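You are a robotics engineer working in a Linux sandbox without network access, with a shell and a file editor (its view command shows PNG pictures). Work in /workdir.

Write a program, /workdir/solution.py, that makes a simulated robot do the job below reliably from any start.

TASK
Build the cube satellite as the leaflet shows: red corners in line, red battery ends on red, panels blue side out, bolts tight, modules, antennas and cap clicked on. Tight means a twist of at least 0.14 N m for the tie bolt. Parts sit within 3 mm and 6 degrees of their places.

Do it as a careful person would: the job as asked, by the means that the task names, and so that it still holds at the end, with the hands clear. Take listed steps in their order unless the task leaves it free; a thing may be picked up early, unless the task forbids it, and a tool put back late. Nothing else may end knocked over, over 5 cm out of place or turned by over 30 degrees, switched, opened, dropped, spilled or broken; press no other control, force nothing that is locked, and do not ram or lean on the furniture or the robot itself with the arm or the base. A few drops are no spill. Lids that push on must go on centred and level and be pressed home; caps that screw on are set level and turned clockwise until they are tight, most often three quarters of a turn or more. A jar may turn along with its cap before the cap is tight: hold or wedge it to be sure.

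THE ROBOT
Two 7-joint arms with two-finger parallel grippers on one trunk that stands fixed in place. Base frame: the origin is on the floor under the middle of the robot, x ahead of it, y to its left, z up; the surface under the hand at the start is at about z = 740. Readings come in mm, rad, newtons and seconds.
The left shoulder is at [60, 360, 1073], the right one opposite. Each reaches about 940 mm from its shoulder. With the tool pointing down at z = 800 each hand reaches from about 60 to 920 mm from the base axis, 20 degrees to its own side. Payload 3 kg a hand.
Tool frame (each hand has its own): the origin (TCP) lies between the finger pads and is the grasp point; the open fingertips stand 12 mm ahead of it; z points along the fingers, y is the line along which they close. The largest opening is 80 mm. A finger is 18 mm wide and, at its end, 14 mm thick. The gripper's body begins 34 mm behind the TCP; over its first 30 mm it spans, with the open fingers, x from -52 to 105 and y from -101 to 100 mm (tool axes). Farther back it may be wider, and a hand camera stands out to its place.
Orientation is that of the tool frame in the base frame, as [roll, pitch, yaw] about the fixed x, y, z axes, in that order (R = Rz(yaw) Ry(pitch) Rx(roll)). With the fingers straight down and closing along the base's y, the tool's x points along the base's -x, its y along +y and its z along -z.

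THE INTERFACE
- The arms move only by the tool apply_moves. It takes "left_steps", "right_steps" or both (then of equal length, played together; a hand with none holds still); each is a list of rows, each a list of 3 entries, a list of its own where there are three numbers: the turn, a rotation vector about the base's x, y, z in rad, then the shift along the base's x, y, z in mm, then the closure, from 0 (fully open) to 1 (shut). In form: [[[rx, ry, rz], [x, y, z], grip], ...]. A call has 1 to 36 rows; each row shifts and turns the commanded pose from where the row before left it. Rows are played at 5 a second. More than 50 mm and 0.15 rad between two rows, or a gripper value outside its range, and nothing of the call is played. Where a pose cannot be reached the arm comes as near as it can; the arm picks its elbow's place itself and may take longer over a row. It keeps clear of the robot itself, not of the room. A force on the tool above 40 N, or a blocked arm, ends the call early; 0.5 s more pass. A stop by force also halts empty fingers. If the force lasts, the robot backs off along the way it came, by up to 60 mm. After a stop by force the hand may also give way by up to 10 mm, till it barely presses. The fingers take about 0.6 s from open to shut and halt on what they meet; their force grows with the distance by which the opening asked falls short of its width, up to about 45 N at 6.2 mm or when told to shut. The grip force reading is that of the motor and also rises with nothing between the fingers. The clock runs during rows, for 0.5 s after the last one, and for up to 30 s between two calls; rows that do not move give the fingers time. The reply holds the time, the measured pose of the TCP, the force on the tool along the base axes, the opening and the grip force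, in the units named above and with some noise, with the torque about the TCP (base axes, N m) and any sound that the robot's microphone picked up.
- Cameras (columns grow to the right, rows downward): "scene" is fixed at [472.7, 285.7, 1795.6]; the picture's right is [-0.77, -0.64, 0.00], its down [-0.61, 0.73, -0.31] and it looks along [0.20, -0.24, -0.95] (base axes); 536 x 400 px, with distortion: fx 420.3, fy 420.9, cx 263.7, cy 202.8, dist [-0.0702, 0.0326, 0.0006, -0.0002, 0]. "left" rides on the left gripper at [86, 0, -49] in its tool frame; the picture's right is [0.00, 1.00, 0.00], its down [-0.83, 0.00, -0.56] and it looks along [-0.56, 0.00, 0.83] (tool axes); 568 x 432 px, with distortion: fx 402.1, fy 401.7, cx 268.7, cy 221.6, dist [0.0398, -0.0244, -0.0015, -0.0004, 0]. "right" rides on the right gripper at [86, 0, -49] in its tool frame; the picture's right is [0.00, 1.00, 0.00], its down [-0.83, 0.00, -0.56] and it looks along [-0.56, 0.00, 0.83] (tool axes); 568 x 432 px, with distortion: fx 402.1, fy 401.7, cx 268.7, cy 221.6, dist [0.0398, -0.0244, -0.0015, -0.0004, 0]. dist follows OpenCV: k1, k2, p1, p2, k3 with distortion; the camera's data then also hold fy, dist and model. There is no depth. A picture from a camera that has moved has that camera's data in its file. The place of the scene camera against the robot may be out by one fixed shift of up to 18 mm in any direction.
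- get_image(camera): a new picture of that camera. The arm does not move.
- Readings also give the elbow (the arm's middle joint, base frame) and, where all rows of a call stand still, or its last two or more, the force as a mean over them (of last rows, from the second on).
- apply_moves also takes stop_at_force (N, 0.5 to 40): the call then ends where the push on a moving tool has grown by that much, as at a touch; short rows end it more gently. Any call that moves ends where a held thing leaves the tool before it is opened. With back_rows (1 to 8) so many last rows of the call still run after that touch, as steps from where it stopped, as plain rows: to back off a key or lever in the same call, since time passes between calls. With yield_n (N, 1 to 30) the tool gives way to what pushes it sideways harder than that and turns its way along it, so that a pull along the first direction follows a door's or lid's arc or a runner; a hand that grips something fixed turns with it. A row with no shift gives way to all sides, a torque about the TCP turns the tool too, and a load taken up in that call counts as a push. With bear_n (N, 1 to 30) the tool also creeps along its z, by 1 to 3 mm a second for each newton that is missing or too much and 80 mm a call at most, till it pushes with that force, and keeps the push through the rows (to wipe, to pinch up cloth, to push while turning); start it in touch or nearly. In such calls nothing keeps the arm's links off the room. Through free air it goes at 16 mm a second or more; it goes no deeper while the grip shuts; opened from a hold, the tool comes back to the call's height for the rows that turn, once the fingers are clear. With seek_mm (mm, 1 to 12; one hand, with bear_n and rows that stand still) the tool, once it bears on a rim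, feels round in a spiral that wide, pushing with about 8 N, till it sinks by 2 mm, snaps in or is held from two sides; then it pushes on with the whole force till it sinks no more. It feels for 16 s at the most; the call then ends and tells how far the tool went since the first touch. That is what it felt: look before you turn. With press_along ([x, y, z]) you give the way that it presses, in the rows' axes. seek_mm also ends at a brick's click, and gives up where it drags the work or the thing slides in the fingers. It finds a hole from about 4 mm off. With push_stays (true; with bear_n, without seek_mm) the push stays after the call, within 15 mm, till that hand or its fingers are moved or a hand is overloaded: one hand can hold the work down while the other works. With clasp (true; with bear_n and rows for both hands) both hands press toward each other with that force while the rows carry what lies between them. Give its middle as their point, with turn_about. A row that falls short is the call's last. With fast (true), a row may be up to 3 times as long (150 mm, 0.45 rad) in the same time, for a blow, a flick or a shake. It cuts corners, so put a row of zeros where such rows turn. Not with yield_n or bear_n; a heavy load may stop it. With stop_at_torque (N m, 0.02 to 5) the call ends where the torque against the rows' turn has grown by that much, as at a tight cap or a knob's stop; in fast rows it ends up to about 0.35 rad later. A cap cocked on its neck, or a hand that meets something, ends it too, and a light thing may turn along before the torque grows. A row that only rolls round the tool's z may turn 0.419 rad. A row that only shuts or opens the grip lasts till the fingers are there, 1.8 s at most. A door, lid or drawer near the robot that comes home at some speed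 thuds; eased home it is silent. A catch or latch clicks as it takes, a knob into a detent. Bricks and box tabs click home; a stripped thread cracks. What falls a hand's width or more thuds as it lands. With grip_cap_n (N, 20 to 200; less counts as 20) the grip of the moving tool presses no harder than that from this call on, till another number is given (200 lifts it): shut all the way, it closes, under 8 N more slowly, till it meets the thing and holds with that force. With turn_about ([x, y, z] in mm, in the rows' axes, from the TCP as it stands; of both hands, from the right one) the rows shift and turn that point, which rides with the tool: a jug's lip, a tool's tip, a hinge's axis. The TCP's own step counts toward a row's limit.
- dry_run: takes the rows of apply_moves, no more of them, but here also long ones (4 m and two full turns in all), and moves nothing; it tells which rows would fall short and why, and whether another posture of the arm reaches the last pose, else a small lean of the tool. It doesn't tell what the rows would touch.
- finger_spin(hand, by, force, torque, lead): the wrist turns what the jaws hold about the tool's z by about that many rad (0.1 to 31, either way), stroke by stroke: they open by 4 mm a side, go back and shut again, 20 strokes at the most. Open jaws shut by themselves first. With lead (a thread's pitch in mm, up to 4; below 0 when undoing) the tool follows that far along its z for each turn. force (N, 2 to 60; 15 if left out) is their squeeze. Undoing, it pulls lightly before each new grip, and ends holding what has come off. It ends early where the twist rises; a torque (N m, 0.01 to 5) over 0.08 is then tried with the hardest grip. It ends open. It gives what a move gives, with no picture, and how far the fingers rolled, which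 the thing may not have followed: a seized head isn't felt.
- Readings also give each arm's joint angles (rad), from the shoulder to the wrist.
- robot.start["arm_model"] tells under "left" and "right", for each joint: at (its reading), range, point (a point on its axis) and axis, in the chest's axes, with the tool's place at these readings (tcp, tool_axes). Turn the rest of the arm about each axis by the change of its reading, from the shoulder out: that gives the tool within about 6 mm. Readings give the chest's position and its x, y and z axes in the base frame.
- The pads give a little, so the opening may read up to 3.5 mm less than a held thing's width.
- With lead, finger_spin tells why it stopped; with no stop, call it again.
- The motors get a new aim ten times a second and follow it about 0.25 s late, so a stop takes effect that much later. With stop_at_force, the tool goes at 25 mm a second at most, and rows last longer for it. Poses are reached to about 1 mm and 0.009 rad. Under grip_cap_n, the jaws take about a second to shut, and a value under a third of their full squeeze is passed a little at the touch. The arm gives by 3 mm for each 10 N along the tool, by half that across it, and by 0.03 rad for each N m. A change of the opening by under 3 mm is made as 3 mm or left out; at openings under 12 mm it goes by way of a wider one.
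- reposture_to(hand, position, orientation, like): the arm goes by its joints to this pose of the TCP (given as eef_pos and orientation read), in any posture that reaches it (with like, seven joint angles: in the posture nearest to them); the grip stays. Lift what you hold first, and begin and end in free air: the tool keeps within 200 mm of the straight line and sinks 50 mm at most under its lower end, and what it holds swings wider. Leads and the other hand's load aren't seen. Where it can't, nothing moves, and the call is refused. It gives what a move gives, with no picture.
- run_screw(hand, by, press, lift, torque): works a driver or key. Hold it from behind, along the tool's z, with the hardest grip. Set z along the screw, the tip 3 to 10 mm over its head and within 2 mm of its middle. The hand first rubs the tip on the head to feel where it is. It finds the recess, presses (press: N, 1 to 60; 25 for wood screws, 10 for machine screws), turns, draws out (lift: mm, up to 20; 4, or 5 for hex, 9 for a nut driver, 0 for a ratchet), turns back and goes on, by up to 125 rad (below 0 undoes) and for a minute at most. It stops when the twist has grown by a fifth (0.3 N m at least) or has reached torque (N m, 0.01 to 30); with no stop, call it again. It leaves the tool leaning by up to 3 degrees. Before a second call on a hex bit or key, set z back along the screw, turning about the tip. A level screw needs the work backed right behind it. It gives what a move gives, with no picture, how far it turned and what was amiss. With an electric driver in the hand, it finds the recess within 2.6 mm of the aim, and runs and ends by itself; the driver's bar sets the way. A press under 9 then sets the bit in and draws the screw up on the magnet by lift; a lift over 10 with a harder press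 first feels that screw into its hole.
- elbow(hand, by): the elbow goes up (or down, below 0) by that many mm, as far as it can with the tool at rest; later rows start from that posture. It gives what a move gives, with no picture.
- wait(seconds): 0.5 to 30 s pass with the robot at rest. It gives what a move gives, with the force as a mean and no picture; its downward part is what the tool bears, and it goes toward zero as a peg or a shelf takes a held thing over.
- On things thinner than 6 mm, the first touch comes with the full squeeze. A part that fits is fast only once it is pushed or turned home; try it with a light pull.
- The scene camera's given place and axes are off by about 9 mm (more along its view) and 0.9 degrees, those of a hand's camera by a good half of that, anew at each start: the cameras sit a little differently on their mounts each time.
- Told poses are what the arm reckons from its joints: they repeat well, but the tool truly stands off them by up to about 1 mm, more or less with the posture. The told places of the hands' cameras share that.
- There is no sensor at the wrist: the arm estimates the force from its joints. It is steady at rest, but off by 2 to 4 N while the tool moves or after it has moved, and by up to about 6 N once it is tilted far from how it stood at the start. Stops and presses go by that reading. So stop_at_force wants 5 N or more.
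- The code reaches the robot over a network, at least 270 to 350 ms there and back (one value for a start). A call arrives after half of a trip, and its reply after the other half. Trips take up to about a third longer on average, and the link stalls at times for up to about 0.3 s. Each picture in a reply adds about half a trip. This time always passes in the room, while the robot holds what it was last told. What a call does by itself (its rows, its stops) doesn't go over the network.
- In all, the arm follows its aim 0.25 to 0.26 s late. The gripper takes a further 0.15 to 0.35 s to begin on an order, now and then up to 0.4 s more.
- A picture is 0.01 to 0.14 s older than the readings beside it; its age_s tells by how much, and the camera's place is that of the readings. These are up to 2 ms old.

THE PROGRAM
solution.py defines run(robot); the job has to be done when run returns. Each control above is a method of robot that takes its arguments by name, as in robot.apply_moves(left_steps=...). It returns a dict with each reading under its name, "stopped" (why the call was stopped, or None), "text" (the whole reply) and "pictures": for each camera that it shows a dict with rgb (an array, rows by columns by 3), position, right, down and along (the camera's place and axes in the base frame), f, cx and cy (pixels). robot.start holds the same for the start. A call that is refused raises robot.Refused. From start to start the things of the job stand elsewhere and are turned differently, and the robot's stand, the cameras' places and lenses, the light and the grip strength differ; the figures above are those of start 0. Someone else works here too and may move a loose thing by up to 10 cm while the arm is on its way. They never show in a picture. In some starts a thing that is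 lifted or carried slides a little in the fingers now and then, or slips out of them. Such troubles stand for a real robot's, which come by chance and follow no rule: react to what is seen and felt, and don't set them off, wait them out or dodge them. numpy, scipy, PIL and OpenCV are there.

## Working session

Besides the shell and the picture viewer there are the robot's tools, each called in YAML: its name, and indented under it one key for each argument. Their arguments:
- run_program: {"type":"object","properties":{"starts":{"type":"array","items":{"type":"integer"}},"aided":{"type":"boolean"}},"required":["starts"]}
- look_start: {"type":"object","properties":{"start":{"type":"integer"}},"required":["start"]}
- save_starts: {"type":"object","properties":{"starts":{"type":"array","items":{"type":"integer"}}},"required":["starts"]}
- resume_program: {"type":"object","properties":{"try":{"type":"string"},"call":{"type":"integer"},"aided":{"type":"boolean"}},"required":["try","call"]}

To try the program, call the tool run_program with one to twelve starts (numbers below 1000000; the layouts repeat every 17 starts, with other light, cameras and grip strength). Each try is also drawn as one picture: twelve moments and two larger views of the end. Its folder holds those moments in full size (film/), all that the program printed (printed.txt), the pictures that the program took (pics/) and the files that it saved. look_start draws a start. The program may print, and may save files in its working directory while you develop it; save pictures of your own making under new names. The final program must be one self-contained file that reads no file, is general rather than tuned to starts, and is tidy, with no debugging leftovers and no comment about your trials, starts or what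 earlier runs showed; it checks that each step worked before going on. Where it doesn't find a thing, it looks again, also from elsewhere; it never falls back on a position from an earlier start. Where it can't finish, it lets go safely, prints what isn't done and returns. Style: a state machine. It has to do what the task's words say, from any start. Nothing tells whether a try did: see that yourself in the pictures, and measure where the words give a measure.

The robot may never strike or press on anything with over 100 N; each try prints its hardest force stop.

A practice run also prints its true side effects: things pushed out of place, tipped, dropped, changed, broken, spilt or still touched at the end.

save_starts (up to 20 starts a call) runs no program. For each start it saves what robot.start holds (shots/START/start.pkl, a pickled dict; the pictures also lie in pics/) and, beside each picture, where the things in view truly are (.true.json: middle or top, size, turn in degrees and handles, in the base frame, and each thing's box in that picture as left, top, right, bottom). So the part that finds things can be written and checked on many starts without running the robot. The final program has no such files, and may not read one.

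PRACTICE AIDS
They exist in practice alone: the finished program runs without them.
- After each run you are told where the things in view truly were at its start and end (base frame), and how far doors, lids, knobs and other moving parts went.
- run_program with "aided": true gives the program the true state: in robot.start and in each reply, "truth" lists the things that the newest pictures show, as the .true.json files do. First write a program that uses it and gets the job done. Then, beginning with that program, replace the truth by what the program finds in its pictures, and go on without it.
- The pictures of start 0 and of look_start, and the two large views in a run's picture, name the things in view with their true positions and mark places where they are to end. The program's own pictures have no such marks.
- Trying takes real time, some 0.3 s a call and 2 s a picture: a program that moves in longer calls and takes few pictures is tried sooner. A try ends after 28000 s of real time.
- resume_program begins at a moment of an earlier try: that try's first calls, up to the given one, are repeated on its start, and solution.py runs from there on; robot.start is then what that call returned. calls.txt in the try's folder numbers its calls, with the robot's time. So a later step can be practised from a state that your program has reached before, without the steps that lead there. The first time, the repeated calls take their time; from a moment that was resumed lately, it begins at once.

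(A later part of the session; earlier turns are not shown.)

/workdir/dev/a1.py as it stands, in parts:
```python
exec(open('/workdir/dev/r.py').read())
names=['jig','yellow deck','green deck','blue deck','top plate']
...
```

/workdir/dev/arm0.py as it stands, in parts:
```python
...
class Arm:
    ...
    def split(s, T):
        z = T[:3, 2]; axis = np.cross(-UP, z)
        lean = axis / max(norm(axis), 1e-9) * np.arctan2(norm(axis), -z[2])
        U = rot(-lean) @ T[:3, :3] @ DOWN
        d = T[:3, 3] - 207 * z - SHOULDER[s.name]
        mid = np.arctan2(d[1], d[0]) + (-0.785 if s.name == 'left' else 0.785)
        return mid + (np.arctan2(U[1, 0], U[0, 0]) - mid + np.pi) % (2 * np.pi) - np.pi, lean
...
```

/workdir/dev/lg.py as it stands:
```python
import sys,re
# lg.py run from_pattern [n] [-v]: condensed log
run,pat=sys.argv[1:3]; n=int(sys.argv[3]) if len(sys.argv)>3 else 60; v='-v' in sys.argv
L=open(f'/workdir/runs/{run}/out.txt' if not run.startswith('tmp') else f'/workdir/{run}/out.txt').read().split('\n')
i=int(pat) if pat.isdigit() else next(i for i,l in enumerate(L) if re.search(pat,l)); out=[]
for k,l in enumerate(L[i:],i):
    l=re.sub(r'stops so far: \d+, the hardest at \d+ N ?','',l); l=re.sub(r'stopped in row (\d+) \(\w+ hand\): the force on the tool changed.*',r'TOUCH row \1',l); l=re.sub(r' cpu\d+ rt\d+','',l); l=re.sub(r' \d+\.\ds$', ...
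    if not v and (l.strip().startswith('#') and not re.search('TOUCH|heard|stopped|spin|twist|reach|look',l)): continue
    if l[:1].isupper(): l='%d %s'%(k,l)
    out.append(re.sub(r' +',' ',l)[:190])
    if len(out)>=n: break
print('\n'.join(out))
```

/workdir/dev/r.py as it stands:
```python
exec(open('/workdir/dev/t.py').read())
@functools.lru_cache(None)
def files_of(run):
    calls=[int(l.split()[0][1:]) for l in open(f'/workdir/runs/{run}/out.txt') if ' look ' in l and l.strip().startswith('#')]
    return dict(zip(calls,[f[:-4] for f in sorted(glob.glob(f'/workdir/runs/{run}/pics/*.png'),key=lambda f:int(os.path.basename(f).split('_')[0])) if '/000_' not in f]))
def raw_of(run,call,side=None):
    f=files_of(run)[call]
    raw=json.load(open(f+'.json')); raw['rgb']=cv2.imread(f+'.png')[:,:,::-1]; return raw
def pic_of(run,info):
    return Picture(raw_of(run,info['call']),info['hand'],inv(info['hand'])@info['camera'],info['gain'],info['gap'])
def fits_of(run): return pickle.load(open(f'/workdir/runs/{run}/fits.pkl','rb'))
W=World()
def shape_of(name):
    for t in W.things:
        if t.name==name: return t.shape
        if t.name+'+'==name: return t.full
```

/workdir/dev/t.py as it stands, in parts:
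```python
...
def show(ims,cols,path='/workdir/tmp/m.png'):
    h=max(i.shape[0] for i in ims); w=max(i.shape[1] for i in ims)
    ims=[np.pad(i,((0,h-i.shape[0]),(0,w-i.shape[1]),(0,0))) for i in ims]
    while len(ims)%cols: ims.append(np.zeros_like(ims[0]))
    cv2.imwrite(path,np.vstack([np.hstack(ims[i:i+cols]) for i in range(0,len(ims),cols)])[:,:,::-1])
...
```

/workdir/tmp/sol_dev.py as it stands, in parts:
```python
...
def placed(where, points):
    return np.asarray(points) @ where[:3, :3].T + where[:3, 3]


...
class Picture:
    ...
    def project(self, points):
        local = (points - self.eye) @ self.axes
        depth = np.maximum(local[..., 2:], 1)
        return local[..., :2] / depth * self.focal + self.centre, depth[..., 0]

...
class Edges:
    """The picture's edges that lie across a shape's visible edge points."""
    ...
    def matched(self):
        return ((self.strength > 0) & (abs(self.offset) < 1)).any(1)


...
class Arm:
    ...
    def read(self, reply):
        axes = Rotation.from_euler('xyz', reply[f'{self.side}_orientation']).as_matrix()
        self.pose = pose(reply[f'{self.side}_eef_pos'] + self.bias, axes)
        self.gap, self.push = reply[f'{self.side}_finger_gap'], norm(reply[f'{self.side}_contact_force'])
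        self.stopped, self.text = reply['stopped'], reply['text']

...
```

```bash
cd /workdir; cp tmp/sol_dev.py solution.py; python3 dev/lo.py "panel|bolt|top" 027_start3 027_start5 027_start6 027_start7 | cut -c1-175
```

```text
== 027_start3
531 panel #207 r y180 l36 err[ 0.4 -0. -0.4] inh[-18.39 -0.45 28.34] f0 T-M(0.9 -0.6 -0.3) tilt 1 > 769.5 146.5 914.3 F[-2 2 2] > 768.7 146.8 872.4 F[-3 4 1] IN 35.7
577 panel #227 r y0 l6 inh[-1.67 0.16 32.88] f0 T-M(1.3 -0.3 0.4) tilt 3 > 823.9 -215.7 834.3 F[1 0 2]! X
590 panel #231 r y0 l7 inh[-1.16 0.21 32.91] f1 T-M(0.9 0.0 0.7) tilt 2 > 823.7 -215.4 834.4 F[1 0 3]! X
603 panel #235 r y1 l6 inh[-0.83 0.15 32.92] f2 T-M(2.1 -0.4 -0.4) tilt 3 > 824.7 -216.1 834.3 F[0 2 2]! X
616 panel #239 r y1 l6 inh[-0.83 0.15 32.92] f3 T-M(2.1 0.1 0.7) tilt 3 > 822.9 -215.6 834.3 F[0 1 2]! X
629 panel #243 r y1 l6 inh[-1.11 0.2 32.89] f4 T-M(1.8 -0.4 0.2) tilt 3 > 823.6 -214.7 834.1 F[0 0 3]! X
642 panel #247 r y1 l7 inh[-0.95 0.18 32.93] f5 T-M(1.9 0.1 0.5) tilt 2 > 824.1 -215.8 834.1 F[0 0 1]! X
655 panel #251 r y1 l6 inh[-0.63 0.11 32.93] f6 T-M(1.9 0.3 -0.2) tilt 3 > 825.7 -216.2 834.1 F[0 0 2]! X
668 panel #255 r y1 l6 inh[-0.63 0.11 32.93] f7 T-M(2.6 0.4 0.5) tilt 3 > 822.3 -215.0 834.3 F[0 2 3]! X
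681 panel #259 r y1 l6 inh[-1.19 0.23 32.88] f8 T-M(1.1 -0.6 0.4) tilt 3 > 823.6 -213.9 834.2 F[-1 0 2]! X
694 panel #263 r y0 l6 inh[-0.68 0.1 32.93] f9 T-M(2.0 0.2 -0.1) tilt 3 > 824.1 -217.6 834.3 F[0 0 3]! X
710 panel #268 r y-179 l6 inh[-1.38 0.15 27.93] f0 T-M(-0.4 -1.2 -5.0) tilt 3
720 panel #270 r y-179 l6 inh[-0.89 0.14 27.99] f0 T-M(-1.2 -1.4 -4.7) tilt 3 X
736 panel #274 r y-179 l6 inh[-1.5 0.2 27.92] f0 T-M(-0.8 -0.9 -4.7) tilt 3 > 820.7 -122.8 834.0 F[1 3 5]! X
749 panel #278 r y-180 l6 inh[-3.29 0.28 33.01] f1 T-M(-0.8 -1.2 1.2) tilt 4
759 panel #280 r y-180 l8 inh[-2.66 0.21 33.07] f1 T-M(-0.9 -1.0 0.6) tilt 3 > 819.4 -123.9 834.3 F[1 2 4]! X
772 panel #284 r y-180 l8 inh[-2.82 0.23 33.06] f2 T-M(-0.6 -1.0 0.5) tilt 3 > 818.5 -123.8 834.1 F[1 3 3]! X
785 panel #288 r y-179 l8 inh[-3.9 0.42 32.94] f3 T-M(0.7 -0.8 0.5) tilt 3 > 820.0 -123.4 824.0 F[1 1 3] > 819.9 -123.5 817.9 F[-1 0 4] IN -0.6
823 panel #304 r y1 l6 inh[-3.28 0.12 32.49] f0 T-M(-0.4 -0.1 -0.3) tilt 1 > 821.1 -216.0 822.6 F[0 2 1] > 821.2 -216.2 818.4 F[0 0 6] IN 0.1
861 panel #320 r y-180 l36 err[0.3 0.4 0.2] inh[-17. -0.06 26.7 ] f0 T-M(-0.8 -0.6 0.0) tilt 0 > 814.7 100.9 912.0 F[1 1 1] > 815.0 100.7 872.0 F[-1 1 1] IN 36.9
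902 panel #337 r y-90 l24 err[-0.1 0.4 -0.6] inh[-12.89 0.28 30.47] f0 T-M(0.3 -0.3 0.5) tilt 4
912 panel #339 r y-91 l28 err[ 0. 0.4 -0.3] inh[-12.83 0.36 30.46] f0 T-M(-0.6 -0.3 0.0) tilt 1 > 770.3 50.8 913.0 F[1 3 1] > 769.9 51.2 872.3 F[0 3 2] IN 36.3
953 panel #356 r y-180 l12 err[-0.1 0.9 -0.2] inh[-6.05 0.34 33.22] f0 T-M(-0.2 -1.2 0.3) tilt 2 > 721.6 100.5 913.2 F[0 1 3] > 721.5 100.3 873.0 F[2 1 2] IN 36.2
994 top #373 l y15 l-0 err[ 0.2 -0.3 -0.1] inh[ 0.27 -0.01 8.43] f0 T-M(-0.4 0.0 0.3) tilt 0 > 770.7 100.0 865.0 F[0 0 -1]! IN 0.2
1033 bolt #388 l y-135 l6 err[-0.1 -0.3 0.1] inh[-5.44 -0.21 54.77] f0 T-M(0.6 0.4 0.6) tilt 1 > 812.5 142.1 956.0 F[0 -1 1] > 812.3 142.5 887.8 F[0 -1 0] IN 19.9
1073 bolt #404 l y165 l12 err[ 0.4 -0.3 0.4] inh[-11.67 -0.12 55.59] f0 T-M(0.8 -0.6 -0.2) tilt 1 > 813.6 56.6 957.8 F[1 1 -2] > 813.5 56.6 889.9 F[2 1 1] IN 20.0
1114 bolt #421 r y150 l6 err[ 0.2 -0. -0.1] inh[-9.38 -0.21 56.54] f0 T-M(2.9 -2.4 2.2) tilt 0 > 728.5 56.7 963.0 F[0 3 4]! X
1127 bolt #425 r y150 l8 err[ 0.3 0. -0.1] inh[-9.52 -0.21 56.53] f1 T-M(3.7 -2.4 1.7) tilt 2 > 728.3 56.7 963.0 F[0 0 2]! X
1140 bolt #429 r y150 l9 err[ 0.2 -0.2 0. ] inh[-9.53 -0.19 56.53] f2 T-M(3.3 -2.6 1.7) tilt 3 > 727.3 57.0 963.1 F[-1 -1 2]! X
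1153 bolt #433 r y150 l9 err[ 0.1 0. -0.1] inh[-9.54 -0.17 56.52] f3 T-M(3.5 -2.2 2.3) tilt 3 > 729.2 56.7 963.3 F[1 2 2]! X
1166 bolt #437 r y150 l9 err[ 0.2 -0.1 -0.1] inh[-9.59 -0.16 56.52] f4 T-M(3.6 -2.5 2.3) tilt 3 > 727.6 55.8 963.1 F[0 2 2]! X
1179 bolt #441 r y150 l9 err[ 0. -0.2 -0. ] inh[-9.61 -0.15 56.52] f5 T-M(3.3 -2.9 1.8) tilt 3 > 728.4 57.6 963.0 F[0 2 1]! X
1192 bolt #445 r y150 l9 err[ 0.2 -0.1 0.1] inh[-9.63 -0.13 56.51] f6 T-M(3.3 -2.7 2.2) tilt 3 > 726.7 58.0 963.0 F[1 1 1]! X
1205 bolt #449 r y150 l9 err[ 0.6 -0. 0.3] inh[-9.63 -0.13 56.51] f7 T-M(2.9 -2.3 2.2) tilt 2 > 730.4 55.8 962.9 F[0 0 2]! X
1218 bolt #453 r y150 l9 err[ 0.2 -0.1 0.1] inh[-9.63 -0.12 56.51] f8 T-M(3.5 -2.2 2.3) tilt 2 > 727.3 55.7 963.1 F[1 0 3]! X
1231 bolt #457 r y150 l9 err[ 0. -0.2 -0.2] inh[-9.62 -0.13 56.51] f9 T-M(3.9 -3.0 2.5) tilt 2 > 729.3 57.9 963.0 F[0 0 3]! X
1247 bolt #462 r y0 l9 inh[-9.61 -0.14 56.52] f0 T-M(-4.4 -1.0 2.4) tilt 2 > 730.2 -181.2 896.1 F[2 0 2]! X
1260 bolt #466 r y0 l9 inh[-9.28 -0.16 56.56] f1 T-M(-4.6 -0.4 2.5) tilt 3 > 729.6 -180.7 896.1 F[0 1 2]! X
1273 bolt #470 r y0 l8 inh[-9.28 -0.16 56.56] f2 T-M(-4.9 -0.7 2.4) tilt 3 > 730.8 -181.0 895.8 F[1 3 2]! X
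1286 bolt #474 r y0 l9 inh[-9.39 -0.19 56.54] f3 T-M(-5.2 -0.4 1.8) tilt 4 > 728.5 -181.0 895.9 F[0 0 1]! X
1299 bolt #478 r y-0 l8 inh[-9.25 -0.21 56.56] f4 T-M(-5.4 -0.3 2.3) tilt 4 > 729.5 -181.2 895.7 F[1 1 2]! X
1312 bolt #482 r y0 l9 inh[-9.18 -0.22 56.58] f5 T-M(-6.4 0.0 2.4) tilt 5 > 730.5 -181.4 895.8 F[2 0 0]! X
1325 bolt #486 r y0 l8 inh[-8.94 -0.25 56.61] f6 T-M(-5.9 -1.3 2.3) tilt 5 > 731.3 -180.5 895.6 F[2 1 1]! X
1338 bolt #490 r y0 l9 inh[-9.22 -0.24 56.56] f7 T-M(-6.7 -0.4 2.7) tilt 6 > 728.0 -181.3 895.6 F[2 1 3]! X
1351 bolt #494 r y0 l8 inh[-8.94 -0.25 56.61] f8 T-M(-6.6 -1.0 1.9) tilt 6 > 731.0 -179.1 895.7 F[1 2 1]! X
1364 bolt #498 r y-0 l8 inh[-8.8 -0.26 56.63] f9 T-M(-7.4 -0.8 2.3) tilt 6 > 731.1 -182.0 895.5 F[0 2 2]! X
1380 bolt #503 r y-0 l9 inh[-8.83 -0.28 56.63] f0 T-M(-7.5 0.0 3.1) tilt 7 > 729.6 -181.1 890.1 F[0 0 1] > 729.3 -181.0 866.7 F[-2 1 0] IN 9.8
1526 bolt #559 r y150 l6 err[ 0.2 -0.2 0.1] inh[-4.74 -0.04 54.85] f0 T-M(0.2 -0.7 -0.4) tilt 0 > 726.0 57.0 956.0 F[1 0 0] > 725.9 57.3 887.7 F[-1 0 1] IN 19.8
== 027_start5
573 panel #225 r y180 l36 err[-0.3 -0.4 -0.1] inh[-18.08 0.1 28.3 ] f0 T-M(-0.9 -0.5 -0.7) tilt 0 > 768.3 145.8 914.2 F[-1 -2 0] > 768.2 146.2 873.0 F[-1 -1 1] IN 36.2
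619 panel #245 r y-0 l6 inh[-2.59 -0.07 33.54] f0 T-M(-0.2 0.0 -0.2) tilt 1 > 821.4 -216.4 824.5 F[1 -1 1] > 821.7 -216.3 819.3 F[0 -1 4] IN 0.2
657 panel #261 r y180 l36 err[-0.4 -0.2 -0.1] inh[-18.06 -0.05 26.78] f0 T-M(-0.5 -0.8 1.0) tilt 1 > 815.5 99.4 912.1 F[-1 -1 0] > 815.4 99.0 871.7 F[-1 -1 0] IN 36.1
702 panel #280 r y-90 l24 err[-0.2 -0.6 -0.4] inh[-10.55 -0.15 28.4 ] f0 T-M(-0.2 -0.9 -2.2) tilt 2 > 770.7 52.6 910.4 F[0 -1 -1] > 770.3 52.8 869.4 F[-1 -1 0] IN 36.1
746 panel #298 r y180 l12 err[-0. -0.9 -0.1] inh[-4.27 -0. 32.96] f0 T-M(-2.1 0.6 0.4) tilt 5 > 721.0 99.3 913.5 F[-1 -2 0] > 719.0 99.7 872.9 F[-6 -2 2] IN 36.5
791 top #317 l y0 l0 err[ 0.7 -0.2 0.1] inh[-0.64 0.01 8.63] f0 T-M(-0.7 -0.9 -0.6) tilt 0 > 771.1 100.0 865.9 F[0 -2 0]! IN 0.8
830 bolt #332 l y-135 l6 err[1. 0. 0.3] inh[-6.11 0.23 55.18] f0 T-M(-0.3 0.4 0.5) tilt 1 > 814.2 142.8 956.4 F[1 0 -1] > 814.3 142.9 887.9 F[1 0 -1] IN 19.3
882 bolt #354 l y-165 l12 err[1.3 0.2 0.4] inh[-11.68 -0.59 55.22] f0 T-M(0.8 -0.6 0.2) tilt 1 > 814.8 57.0 956.8 F[1 -1 -1] > 814.5 57.5 889.2 F[0 1 -2] IN 19.6
923 bolt #371 r y-150 l6 err[-0.1 -0. 0. ] inh[-6.07 0.55 55.44] f0 T-M(-0.2 0.1 1.1) tilt 0 > 726.8 56.5 956.9 F[0 0 1] > 727.2 56.7 888.2 F[0 0 0] IN 19.7
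964 bolt #388 r y-150 l18 err[-0. -0.5 -0.1] inh[-16.9 0.22 53.75] f0 T-M(0.5 -0.4 1.0) tilt 0 > 727.0 142.6 956.3 F[-2 -1 0] > 727.4 142.4 888.1 F[-2 -1 0] IN 19.2
== 027_start6
742 panel #277 r y180 l36 err[0.4 0.5 0.1] inh[-17.53 -0.06 29. ] f0 T-M(-0.6 -0.2 0.0) tilt 1 > 768.5 146.5 914.3 F[2 1 2] > 768.3 146.5 873.7 F[2 0 0] IN 36.4
788 panel #297 r y0 l6 inh[-2.56 0.02 32.26] f0 T-M(-0.3 0.1 0.4) tilt 1 > 822.3 -216.3 823.6 F[0 0 1] > 822.2 -216.7 817.8 F[-2 -1 6] IN -0.2
826 panel #313 r y180 l36 err[ 0.2 0.4 -0. ] inh[-16.77 0.06 26.99] f0 T-M(-0.5 0.4 -2.8) tilt 0 > 814.3 99.7 911.8 F[2 0 1] > 814.9 100.1 872.0 F[2 0 0] IN 36.9
867 panel #330 r y-90 l24 err[-0.5 0.6 -0.1] inh[-11.76 -0.05 30.26] f0 T-M(0.6 -0.3 -0.9) tilt 1 > 769.3 52.7 913.4 F[0 0 0] > 769.3 53.1 871.6 F[-1 0 0] IN 35.8
908 panel #347 r y180 l12 err[-0.3 0.3 0.2] inh[-5.35 -0.09 29.09] f0 T-M(0.5 -0.1 -2.6) tilt 2 > 722.3 100.1 910.1 F[0 -2 0] > 722.8 99.5 869.7 F[1 -1 2] IN 36.5
949 top #364 l y15 l-0 err[-0.5 0.2 -0. ] inh[-0.02 0.04 8.63] f0 T-M(0.0 -0.3 0.6) tilt 0 > 769.9 100.0 865.3 F[-1 1 5] IN 0.3
988 bolt #379 l y-135 l6 err[0.3 0.7 0.1] inh[-6.76 -0.19 55.33] f0 T-M(0.6 0.3 -0.5) tilt 0 > 814.1 144.0 956.2 F[0 0 0] > 814.2 143.8 887.7 F[1 0 0] IN 19.1
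1028 bolt #395 l y165 l12 err[ 0.5 -0.2 -0.2] inh[-11.07 -0.29 55.32] f0 T-M(0.5 -0.2 0.3) tilt 0 > 812.7 56.4 957.2 F[1 1 1] > 812.7 56.6 888.9 F[1 1 1] IN 19.9
1069 bolt #412 r y150 l6 err[0.2 0.1 0.5] inh[-6.36 -0.2 55.38] f0 T-M(0.8 -0.5 0.6) tilt 0 > 728.0 56.9 957.0 F[0 1 1] > 727.9 56.5 888.9 F[-2 1 1] IN 19.9
1135 bolt #441 r y-150 l18 err[-0.5 -0.4 0.5] inh[-16.52 0.04 53.92] f0 T-M(1.0 0.7 0.5) tilt 0 > 725.2 141.9 957.4 F[1 0 1] > 724.8 142.0 889.6 F[-1 1 1] IN 19.9
== 027_start7
768 panel #295 r y180 l36 err[-0.5 0.5 0.1] inh[-18.49 0.09 28.28] f0 T-M(-0.5 -0.7 0.1) tilt 2 > 768.0 146.4 914.4 F[0 1 0] > 768.1 146.3 873.9 F[0 1 3] IN 36.7
814 panel #315 r y1 l6 inh[-3.35 0.07 33.12] f0 T-M(1.1 0.2 0.5) tilt 1 > 821.3 -215.4 834.6 F[1 -3 2]! X
827 panel #319 r y0 l6 inh[-3.22 0.06 33.16] f1 T-M(1.0 -0.7 0.5) tilt 1 > 821.2 -215.9 834.7 F[1 -2 3]! X
840 panel #323 r y1 l6 inh[-3.08 0.05 33.21] f2 T-M(1.6 -0.2 0.1) tilt 1 > 821.3 -215.8 834.5 F[0 -1 3]! X
853 panel #327 r y0 l6 inh[-2.94 0.01 33.23] f3 T-M(1.2 -0.2 0.3) tilt 1 > 819.3 -216.1 824.2 F[-3 -1 1] > 819.5 -215.8 818.4 F[-4 -3 6] IN -0.3
```

```bash
cd /workdir; cat > dev/h1.py <<'EOF'
exec(open('/workdir/dev/r.py').read())
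ims=[]
for a in sys.argv[1:]:
    s,call=a.split(':'); run=s if '_' in s else '027_start'+s; F=[f for f in fits_of(run) if f['pics'][0].get('call')==int(call) and f['f']=='track']; f=F[0]
    p=pic_of(run,f['pics'][0]); sh=shape_of(f['shape'])
    uv=p.project(placed(f['where'],sh.skin))[0]; lo=np.clip(uv.min(0)-25,0,None).astype(int); hi=np.minimum(uv.max(0)+25,p.size).astype(int); z=400/max(hi-lo)
    for T,lab in ((None,a),(f['where'],'prior'),(f['fits'][0][0],'fit')):
        im=cv2.resize(np.uint8(np.clip(p.rgb*150,0,255))[lo[1]:hi[1],lo[0]:hi[0]],None,fx=z,fy=z,interpolation=cv2.INTER_CUBIC)
        if T is not None:
            e=Edges(p,sh,T,[],2)
            for q,o in zip((p.project(e.points)[0]-lo+.5)*z-.5,e.matched()): cv2.circle(im,(int(round(q[0])),int(round(q[1]))),1,(0,255,0) if o else (255,0,255),-1)
        cv2.putText(im,lab,(3,12),0,0.45,(255,255,0),1); ims.append(im)
show(ims,3)
EOF
python3 dev/h1.py 7:146 5:149 6:138 3:176
```

```text
(no output)
```

View /workdir/tmp/m.png

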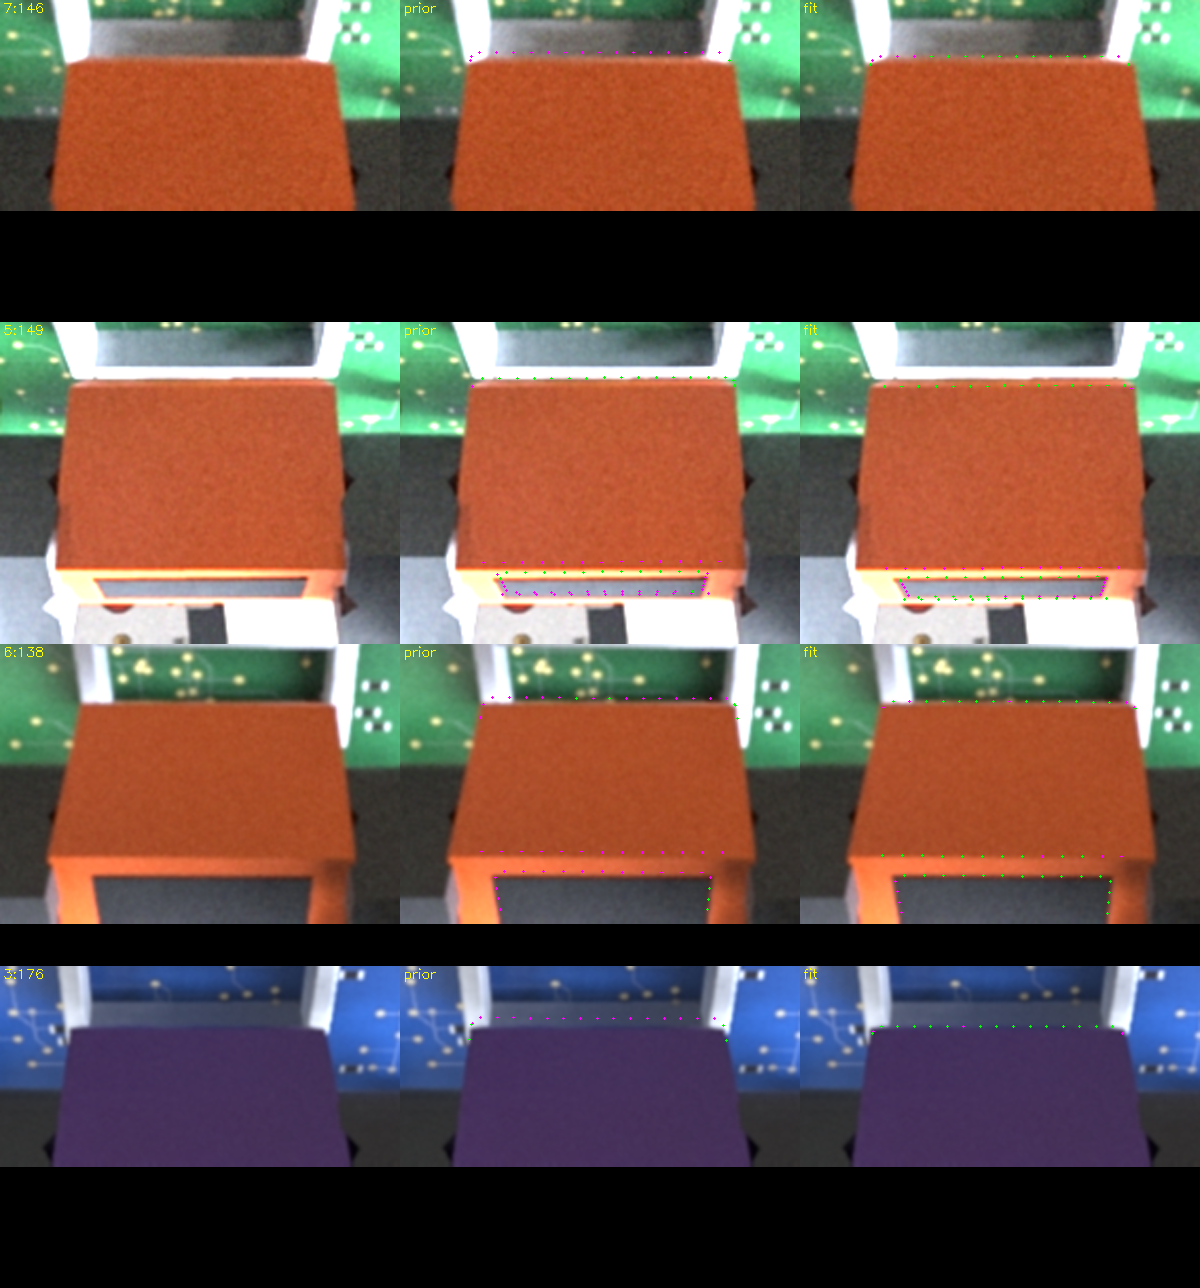

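```bash
cd /workdir; python3 dev/lg.py 027_start6 "^TIGHTEN" 34 -v | cut -c1-250; grep -m3 -A3 "finger_spin" runs/027_start6/calls.txt | cut -c1-250;  grep -c . runs/027_start6/calls.txt; grep -m2 "rolled" runs/027_start6/out.txt | cut -c60-600
```

```text
1174 TIGHTEN t928 tries 0 bolt
 #456 l n14 (812.7 142.8 916.9 y-0 l-0) gap 29.9 gf 0 F [0, 0, 2]
 #457 look l (812.7 142.8 916.9 y-0 l-0)
 [996] track None (770.0 99.6 762.4 y-0.0 t0.1) e0.84 c0.87 n162 d[-0.1 -0.1 0.4]
 #458 l n3 (812.9 143.1 889.5 y-0 l-0) gap 29.9 gf 0 F [0, 1, 1]
 #459 l n6 f7 (812.9 142.8 872.4 y-0 l-0) gap 29.9 gf 0 F [0, 0, 1]
 #460 l n0 (813.3 142.4 870.2 y139 l-1) gap 30.9 gf 0 F [0, 1, 1] fingers rolled: 19.548 strokes: 7
 #461 l n0 (813.0 142.4 868.4 y139 l-1) gap 30.9 gf 0 F [-1, 1, 1] fingers rolled: 15.708 strokes: 6
 #462 l n3 (813.0 142.4 868.4 y139 l-1) gap 30.9 gf 0 F [-1, 1, 1]
 #463 l n3 (813.1 143.1 913.3 y139 l-1) gap 30.9 gf 0 F [0, 0, 1]
 #464 look l (813.1 143.1 913.3 y139 l-1)
 [997] track None (770.1 99.4 762.1 y-0.1 t0.0) e0.85 c0.84 n385 d[ 0.1 -0.3 0.1]
 !! MISHAP Mishap a bolt is not tight
 rests (812.3 143.6 754.7 y-0.0 t0.0) vs seat [-0.8 0.9 -2.3] 0.0 fast False
1188 RECOVER t1069 tries 1 bolt
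 #465 l n4 (813.4 143.2 938.6 y139 l-1) gap 30.9 gf 0 F [0, 1, 0]
1190 CHOOSE t1072 tries 1 bolt
1191 TIGHTEN t1072 tries 1 bolt
 #466 l n30 (813.8 142.9 913.2 y0 l0) gap 30.9 gf 0 F [-1, 0, 1]
 #467 look l (813.8 142.9 913.2 y0 l0)
 [1001] track None (770.0 99.5 762.4 y-0.0 t0.1) e0.77 c0.87 n159 d[-0. -0.2 0.4]
 #468 l n3 (813.3 142.2 886.8 y-0 l-0) gap 30.9 gf 0 F [0, 0, 1]
 #469 l n6 f7 (813.3 141.8 868.7 y-0 l-0) gap 30.9 gf 0 F [0, 1, 0]
 #470 l n0 (813.1 142.6 869.2 y-132 l0) gap 30.6 gf 0 F [0, 1, 1] fingers rolled: 3.334 strokes: 4 stopped: the twist at the wrist rose to the torque asked for
 #471 l n3 (813.1 142.6 869.2 y-132 l0) gap 30.6 gf 0 F [0, 1, 1]
 #472 l n3 (813.1 142.6 914.0 y-132 l0) gap 30.6 gf 0 F [0, 0, 0]
 #473 look l (813.1 142.6 914.0 y-132 l0)
 [1002] track None (770.3 99.5 762.1 y-0.1 t0.0) e0.71 c0.74 n618 d[ 0.3 -0.1 0.1]
 !! MISHAP Mishap a bolt is not tight
 rests (812.3 142.1 754.7 y-0.0 t0.0) vs seat [-0.7 -0.5 -2.3] 0.0 fast False
1204 RECOVER t1110 tries 2 bolt
 #474 l n4 (812.7 142.5 938.9 y-132 l0) gap 30.6 gf 0 F [0, 1, 0]
1206 CHOOSE t1113 tries 2 bolt
1207 TIGHTEN t1113 tries 2 bolt
460 1004.4 s finger_spin
461 1066.6 s finger_spin
462 1068.0 s apply_moves
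463 1069.4 s apply_moves
464 1069.7 s get_image
--
470 1107.4 s finger_spin
471 1108.8 s apply_moves
472 1110.2 s apply_moves
473 1110.5 s get_image
529
F [0, 1, 1] fingers rolled: 19.548 strokes: 7
F [-1, 1, 1] fingers rolled: 15.708 strokes: 6
```

```bash
cd /workdir; python3 dev/lg.py 027_start7 "plan blue" 48 -v| cut -c1-200; python3 dev/lg.py 027_start7 "^CHECK.*panel" 200 | tail -n +50 | grep -v "look\|search" | head -40;  python3 dev/lg.py 027_start5 "plan cell" 300 -v| grep -B12 -m1 MISHAP
```

```text
 plan blue deck (869.8 261.6 740.0 y6.9 t0.1) left cost 2.8 w 36 pick (881.7 263.1 766.1 y7 l-18) put (781.4 100.1 844.1 y-0 l-18) to (769.5 100.1 818.0 y-0.0 t0.0) FINAL
584 APPROACH t418 tries 0 blue deck
 #216 l n10 (881.2 263.5 810.5 y7 l-18) gap 40.2 gf 0 F [-2, -1, 2]
 #217 look l (881.2 263.5 810.5 y7 l-18)
 [245] track blue deck (871.3 262.1 740.5 y6.4 t0.1) e0.55 c0.84 n579 d[1.5 0.5 0.5]
 truth [871.0, 262.0, 757.0] -83.0 0 mine [871.3 262.2 756.5]
589 PICK t423 tries 0 blue deck
 #218 l n2 (882.3 263.4 803.3 y6 l-18) gap 40.2 gf 0 F [-2, 0, 3]
 #219 l n9 f7 (883.7 262.8 782.9 y6 l-18) gap 40.2 gf 0 F [-1, 0, 2] TOUCH row 7
 !! MISHAP Mishap the fingers met something above the blue deck
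593 RECOVER t427 tries 1 blue deck
 #220 l n4 (882.8 263.6 807.4 y6 l-18) gap 40.2 gf 0 F [0, 0, 1]
595 CHOOSE t429 tries 1 blue deck
 plan blue deck (871.3 262.1 740.5 y6.4 t0.1) left cost 3.2 w 36 pick (882.8 263.5 767.0 y-174 l24) put (781.0 100.1 844.5 y180 l24) to (769.5 100.1 818.0 y-0.0 t0.0) FINAL
597 APPROACH t429 tries 1 blue deck
 #222 l n26 (883.1 263.1 812.7 y-173 l24) gap 40.2 gf 0 F [0, 2, 2]
 #223 look l (883.1 263.1 812.7 y-173 l24)
 [246] track blue deck (871.2 261.7 740.2 y6.9 t0.1) e0.75 c0.90 n360 d[-0. -0.4 -0.3]
 truth [872.0, 262.0, 757.0] -83.0 0 mine [871.3 261.7 756.2]
602 PICK t435 tries 1 blue deck
 #224 l n2 (883.2 262.8 803.8 y-173 l24) gap 40.2 gf 0 F [0, 2, 1]
 #225 l n9 f7 (882.6 263.1 782.2 y-173 l24) gap 40.2 gf 0 F [1, 2, 5] TOUCH row 6
 !! MISHAP Mishap the fingers met something above the blue deck
606 RECOVER t440 tries 2 blue deck
 #226 l n4 (882.6 262.9 807.0 y-173 l24) gap 40.2 gf 0 F [-1, 3, 3]
608 CHOOSE t441 tries 2 blue deck
 plan blue deck (871.2 261.7 740.2 y6.9 t0.1) left cost 3.3 w 36 pick (883.1 263.2 766.3 y-173 l18) put (781.4 100.1 844.1 y180 l18) to (769.5 100.1 818.0 y-0.0 t0.0) FINAL
610 APPROACH t441 tries 2 blue deck
 #228 l n3 (883.1 263.1 811.3 y-173 l18) gap 40.2 gf 0 F [-1, 2, 3]
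 #229 look l (883.1 263.1 811.3 y-173 l18)
 [247] track blue deck (871.4 261.1 739.7 y6.9 t0.1) e0.73 c0.84 n429 d[ 0.1 -0.7 -0.4]
 truth [872.0, 262.0, 757.0] -83.0 0 mine [871.4 261.1 755.7]
615 PICK t443 tries 2 blue deck
 #230 l n2 (883.6 262.1 802.9 y-173 l18) gap 40.2 gf 0 F [-1, 2, 2]
 #231 l n9 f7 (883.7 262.7 781.7 y-173 l18) gap 40.2 gf 0 F [0, 0, 3] TOUCH row 7
 !! MISHAP Mishap the fingers met something above the blue deck
619 RECOVER t448 tries 3 blue deck
 #232 l n4 (883.3 262.6 806.2 y-173 l18) gap 40.2 gf 0 F [1, -1, 1]
621 CHOOSE t449 tries 3 blue deck
 plan blue deck (871.4 261.1 739.7 y6.9 t0.1) left cost 3.5 w 36 pick (882.9 262.5 766.3 y7 l-24) put (781.0 100.1 844.5 y-0 l-24) to (769.5 100.1 818.0 y-0.0 t0.0) FINAL
623 APPROACH t449 tries 3 blue deck
 #234 l n26 (884.1 262.3 810.8 y7 l-24) gap 40.2 gf 0 F [0, 2, 4]
 #235 look l (884.1 262.3 810.8 y7 l-24)
 [248] track blue deck (873.6 262.0 740.1 y6.3 t0.1) e0.49 c0.75 n525 d[2.2 0.9 0.3]
 truth [873.0, 262.0, 756.0] -83.0 0 mine [873.6 262. 756.1]
628 PICK t456 tries 3 blue deck
 #236 l n2 (884.9 263.0 804.2 y6 l-24) gap 40.2 gf 0 F [1, 0, 4]
 #237 l n9 f7 (885.3 263.4 783.6 y6 l-24) gap 40.2 gf 0 F [0, 1, 4] TOUCH row 7
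 truth [822.0, -216.0, 806.0] 90.0 1 mine [ 820.4 -215.8 805.9]
848 LOWER t642 tries 0 panel
 #325 r n8 f6 (821.3 -215.8 834.5 y1 l6) gap 70.3 gf 39 F [0, -1, 3] TOUCH row 4
 lowered BLOCKED h 20.3
853 ALIGN t648 tries 0 panel
 [373] track panel (820.5 -215.7 764.3 y-179.8 t0.4) e0.81 c0.50 n62 d[-1.3 0. -0. ]
 [374] track panel (821.3 -215.6 766.9 y-179.9 t0.3) e0.87 c0.50 n60 d[-0.5 0.1 2.5]
 [375] track panel (822.3 -216.0 761.3 y-180.0 t0.9) e0.88 c0.50 n66 d[ 0.5 -0.2 2.9]
 [376] track panel rack (844.1 -169.5 740.1 y0.2 t0.2) e0.69 c0.50 n257 d[0.2 0.3 0.2]
 held (820.5 -215.7 764.3 y-179.8 t0.4) in hand [-2.94 0.01 33.23] feeler 3
 truth [822.0, -216.0, 806.0] 90.0 1 mine [ 820.8 -215.8 805.7]
861 LOWER t648 tries 0 panel
 lowered in h -0.3
866 RELEASE t655 tries 0 panel
870 CHECK t660 tries 0 panel
 [377] track panel rack (844.4 -169.5 740.0 y0.2 t0.1) e0.77 c0.50 n272 d[ 0.4 0.3 -0. ]
 [384] track panel (815.8 -214.7 743.4 y-179.2 t1.2) e0.77 c0.50 n128 d[-4. 0.6 -0.5]
 [385] track panel rack (844.4 -169.4 740.1 y0.3 t0.1) e0.76 c0.50 n274 d[0.5 0.3 0.1]
 [392] track panel (815.3 -216.1 744.4 y179.9 t0.2) e0.82 c0.50 n264 d[-3.9 0.2 -2.1]
 [393] track panel rack (844.1 -169.6 740.0 y0.1 t0.1) e0.79 c0.50 n375 d[0.1 0.2 0.1]
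 [400] track panel (815.6 -215.7 743.9 y-179.8 t0.4) e0.74 c0.50 n418 d[-3.7 0.5 -2.6]
 [401] track panel rack (844.0 -170.1 740.0 y0.0 t0.2) e0.79 c0.50 n297 d[ 0. -0.4 0. ]
 [408] track panel (821.3 -216.2 747.6 y179.9 t5.9) e0.58 c0.50 n449 d[ 1.5 -0.3 -4.2]
 truth [819.0, -216.0, 785.0] 90.0 4 mine [ 819.3 -216.1 785.1]
887 LOCATE t672 tries 0 panel
 [410] track panel (868.0 -216.0 741.0 y0.2 t1.3) e0.91 c1.00 n219 d[-2.3 0. 0.9]
 [411] track panel (868.0 -216.0 741.0 y0.2 t1.3) e0.91 c1.00 n212 d[-2.3 0.1 1. ]
 [412] track panel (868.7 -123.6 744.2 y-179.8 t2.0) e0.90 c0.50 n289 d[1.4 0.1 4.3]
 [413] track panel (868.8 -123.6 744.3 y-179.8 t2.1) e0.89 c0.50 n289 d[1.2 0.2 4.2]
 [415] track panel (867.9 -216.0 744.6 y0.1 t1.7) e0.90 c1.00 n334 d[ 0.2 -0. -0.1]
 [416] track panel (867.9 -216.0 744.6 y0.1 t1.7) e0.90 c1.00 n338 d[ 0.1 0. -0.1]
 [417] track panel (867.8 -216.0 744.7 y0.1 t1.7) e0.91 c1.00 n341 d[ 0.1 0. -0. ]
 [418] track panel (867.8 -123.7 744.1 y0.3 t1.4) e0.89 c0.58 n733 d[-0. 0. -0.]
 [421] track panel (869.5 -216.3 746.3 y-0.4 t1.3) e0.72 c0.98 n679 d[-1.3 -0.8 6.3]
 [422] track panel (867.6 -216.2 743.5 y-0.5 t2.4) e0.80 c0.84 n330 d[-3.1 -0.5 3.5]
 [423] track panel (868.1 -123.7 743.4 y0.1 t1.4) e0.83 c0.66 n799 d[-0. 0.3 3.5]
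 [424] track panel (868.1 -123.7 743.4 y0.1 t1.4) e0.83 c0.66 n799 d[0.1 0.2 3.4]
 [426] track panel (870.3 -216.5 745.8 y-1.1 t1.4) e0.75 c0.99 n483 d[-0.6 -1. -0.6]
 [427] track panel (870.0 -216.4 746.3 y-0.4 t1.6) e0.73 c0.99 n608 d[ 1.8 -0.4 1.2]
 [428] track panel (867.6 -216.1 743.5 y-0.5 t2.4) e0.80 c0.82 n327 d[-0. -0. -0.]
 rests (608.9 -71.7 754.6 y0.1 t89.3) vs seat [-0.4 -1.2 -0.4] 0.8 fast False
 truth [609.0, -71.0, 755.0] -90.0 0 mine [608.9 -71.3 754.6]
255 CHOOSE t213 tries 0.5 cell
 plan cell (608.9 -71.7 754.6 y0.1 t89.3) left cost 1.3 w 18 pick (606.9 -72.2 762.2 y-88 l18) put (739.6 99.2 791.3 y-90 l10) to (741.1 99.8 774.0 y0.1 t90.0) FINAL
257 APPROACH t213 tries 0.5 cell
 #99 l n16 (606.9 -72.5 807.1 y-89 l18) gap 29.6 gf 0 F [0, -1, 0]
 #100 look l (606.9 -72.5 807.1 y-89 l18)
 [146] track cell (609.7 -72.1 754.6 y0.5 t90.4) e0.90 c0.84 n111 d[ 0.8 -0.5 0. ]
 truth [609.0, -71.0, 755.0] -90.0 0 mine [609.7 -71.8 754.6]
262 PICK t219 tries 0.5 cell
 #101 l n2 (607.2 -72.8 799.3 y-88 l18) gap 29.6 gf 0 F [0, 1, 0]
 #102 l n9 f7 (607.5 -73.1 765.4 y-88 l18) gap 29.6 gf 0 F [-1, 0, 1] TOUCH row 9
 !! MISHAP Mishap the fingers met something above the cell
```

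```bash
cd /workdir; python3 dev/lg.py 027_start5 265 32 -v | cut -c1-150; echo; python3 dev/lg.py 027_start7 632 24 -v | cut -c1-150; echo; python3 dev/lg.py 027_start3 1096 26 | cut -c1-150
```

```text
 !! MISHAP Mishap the fingers met something above the cell
266 RECOVER t223 tries 1.5 cell
 #103 l n4 (607.3 -72.6 790.0 y-88 l18) gap 29.6 gf 0 F [0, 0, -1]
268 CHOOSE t225 tries 1.5 cell
 plan cell (609.7 -72.1 754.6 y0.5 t90.4) left cost 1.9 w 18 pick (607.7 -71.6 762.2 y-91 l-18) put (739.6 100.4 791.3 y-90 l-10) to (741.1 99.8 774.0
270 APPROACH t225 tries 1.5 cell
 #105 l n5 (608.7 -71.4 807.3 y-91 l-18) gap 29.6 gf 0 F [-1, 0, -1]
 #106 look l (608.7 -71.4 807.3 y-91 l-18)
 [147] track cell (610.6 -73.0 754.6 y0.6 t89.9) e0.89 c0.98 n111 d[ 0.9 -0.9 -0. ]
 truth [609.0, -71.0, 755.0] -90.0 0 mine [610.6 -72.7 754.6]
275 PICK t227 tries 1.5 cell
 #107 l n2 (608.4 -73.4 799.0 y-90 l-18) gap 29.6 gf 0 F [-1, 0, -1]
 #108 l n9 f7 (608.6 -72.5 765.5 y-91 l-18) gap 29.6 gf 0 F [0, 0, 0] TOUCH row 9
 !! MISHAP Mishap the fingers met something above the cell
279 RECOVER t232 tries 2.5 cell
 #109 l n4 (608.8 -72.5 789.7 y-91 l-18) gap 29.6 gf 0 F [0, 0, -1]
281 CHOOSE t234 tries 2.5 cell
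 plan cell (610.6 -73.0 754.6 y0.6 t89.9) left cost 1.9 w 18 pick (608.4 -74.3 763.1 y-87 l25) put (739.6 98.6 792.3 y-90 l20) to (741.1 99.8 774.0 y0
283 APPROACH t234 tries 2.5 cell
 #111 l n7 (607.6 -74.7 808.4 y-87 l25) gap 29.6 gf 0 F [2, 0, -2]
 #112 look l (607.6 -74.7 808.4 y-87 l25)
 [148] track cell (609.3 -71.6 754.6 y0.4 t88.1) e0.93 c0.93 n94 d[-1.4 1.5 0. ]
 truth [609.0, -71.0, 755.0] -90.0 0 mine [609.3 -71.2 754.6]
288 PICK t236 tries 2.5 cell
 #113 l n2 (606.7 -72.7 800.3 y-87 l23) gap 29.6 gf 0 F [2, 0, -2]
 #114 l n9 f7 (607.0 -72.8 765.8 y-87 l23) gap 29.6 gf 0 F [1, 1, 3]
 #115 l n3 (607.0 -73.2 765.7 y-87 l23) gap 17.1 gf 34 F [-1, 1, 3]
 #116 l n2 (606.5 -72.6 771.3 y-87 l23) gap 17.1 gf 34 F [1, 0, -2]
 held (609.4 -71.0 760.4 y0.2 t88.2) in hand [-1.65 -0. 11.31] feeler 0
294 CARRY t244 tries 2.5 cell
 #117 l n13 (739.8 98.1 808.4 y-90 l20) gap 17.1 gf 34 F [0, -1, -2]
296 ALIGN t248 tries 2.5 cell

632 RECOVER t460 tries 4 blue deck
 #238 l n4 (884.9 263.6 807.9 y6 l-24) gap 40.2 gf 0 F [0, 0, 1]
634 CHOOSE t462 tries 4 blue deck
 plan blue deck (873.6 262.0 740.1 y6.3 t0.1) left cost 3.8 w 36 pick (884.8 263.3 766.8 y-174 l30) put (780.7 100.1 844.8 y180 l30) to (769.5 100.1 8
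636 APPROACH t462 tries 4 blue deck
 #240 l n26 (884.8 263.3 813.1 y-174 l30) gap 40.2 gf 0 F [0, 0, 3]
 #241 look l (884.8 263.3 813.1 y-174 l30)
 [249] track blue deck (873.6 261.9 739.9 y7.2 t0.1) e0.78 c0.90 n330 d[ 0.1 -0.1 -0.2]
 truth [874.0, 262.0, 756.0] -83.0 0 mine [873.7 261.9 755.9]
641 PICK t468 tries 4 blue deck
 #242 l n2 (885.4 263.2 804.6 y-173 l30) gap 40.2 gf 0 F [2, -1, 1]
 #243 l n9 f7 (885.1 263.9 782.6 y-173 l30) gap 40.2 gf 0 F [1, 1, 1] TOUCH row 7
 !! MISHAP Mishap the fingers met something above the blue deck
645 RECOVER t472 tries 5 blue deck
 #244 l n4 (884.9 263.4 807.4 y-173 l30) gap 40.2 gf 0 F [-1, 1, 3]
647 CHOOSE t474 tries 5 blue deck
 plan blue deck (873.6 261.9 739.9 y7.2 t0.1) left cost 4.7 w 36 pick (884.5 263.3 766.7 y-173 l36) put (780.4 100.1 844.9 y180 l36) to (769.5 100.1 8
649 APPROACH t474 tries 5 blue deck
 #246 l n3 (884.2 262.9 811.8 y-173 l36) gap 40.2 gf 0 F [-2, 2, 3]
 #247 look l (884.2 262.9 811.8 y-173 l36)
 [250] track blue deck (873.8 261.9 739.9 y7.1 t0.1) e0.75 c0.92 n293 d[ 0.2 -0. -0. ]
 truth [874.0, 262.0, 757.0] -83.0 0 mine [873.9 261.9 755.9]
654 PICK t476 tries 5 blue deck
 #248 l n2 (885.1 263.2 803.8 y-173 l36) gap 40.2 gf 0 F [0, 1, 2]

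1096 CHOOSE t787 tries 0.5 bolt
1097 ACCEPT t787 tries 0.5 bolt
1098 CHOOSE t787 tries 0 bolt
 plan bolt (729.7 -181.5 743.9 y-180.0 t0.1) right cost 0.7 w 19.4 pick (730.0 -181.7 855.2 y0 l6) put (726.8 57.2 888.3 y150 l6) to (727.1 57.0 757.0
1100 APPROACH t787 tries 0 bolt
 #415 look r (730.1 -180.6 900.6 y-0 l6)
 [631] track bolt (730.0 -181.2 743.9 y-180.0 t0.6) e0.88 c1.00 n82 d[ 0.4 0.2 -0. ]
 truth [730.0, -182.0, 800.0] -90.0 1 mine [ 729.9 -181.8 799.6]
1106 PICK t800 tries 0 bolt
 held (729.1 -180.5 751.3 y-179.7 t0.7) in hand [-4.77 -0. 55.5 ] feeler 0
1112 CARRY t808 tries 0 bolt
1114 ALIGN t814 tries 0 bolt
 #421 look r (726.8 57.4 972.0 y150 l6)
 [632] track bolt (727.5 58.2 860.6 y-29.9 t0.6) e0.76 c1.00 n93 d[-0.5 1.1 -0. ]
 [633] track bolt (722.2 61.0 859.1 y-29.9 t2.6) e0.97 c1.00 n93 d[-5.9 3.9 -1.5]
 [634] track bolt (722.0 61.1 859.0 y-29.9 t2.6) e0.96 c1.00 n93 d[-6. 3.9 4.4]
 [635] track None (770.4 100.0 761.9 y-0.0 t0.0) e0.88 c0.89 n426 d[ 0.2 -0. -0.1]
 held (722.2 61.0 859.1 y-29.9 t2.6) in hand [-9.38 -0.21 56.54] feeler 0
 truth [727.0, 57.0, 917.0] 60.0 0 mine [724.1 59.4 914.8]
1122 LOWER t814 tries 0 bolt
 #423 r n8 f6 (728.5 56.7 963.0 y150 l8) gap 19.0 gf 22 F [0, 3, 4] TOUCH row 7
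 lowered BLOCKED h 103.7
1127 ALIGN t820 tries 0 bolt
 #425 look r (728.4 56.9 973.6 y150 l8)
 [636] track bolt (727.0 57.4 860.6 y-29.9 t0.3) e0.97 c1.00 n93 d[-0.2 0.1 -0. ]
 [637] track bolt (726.9 57.5 860.3 y-29.9 t0.3) e0.96 c1.00 n94 d[-0.4 0.2 -0.3]
```

```bash
cd /workdir; python3 dev/h1.py 3:421 3:498 3:388 5:298
```

```text
(no output)
```

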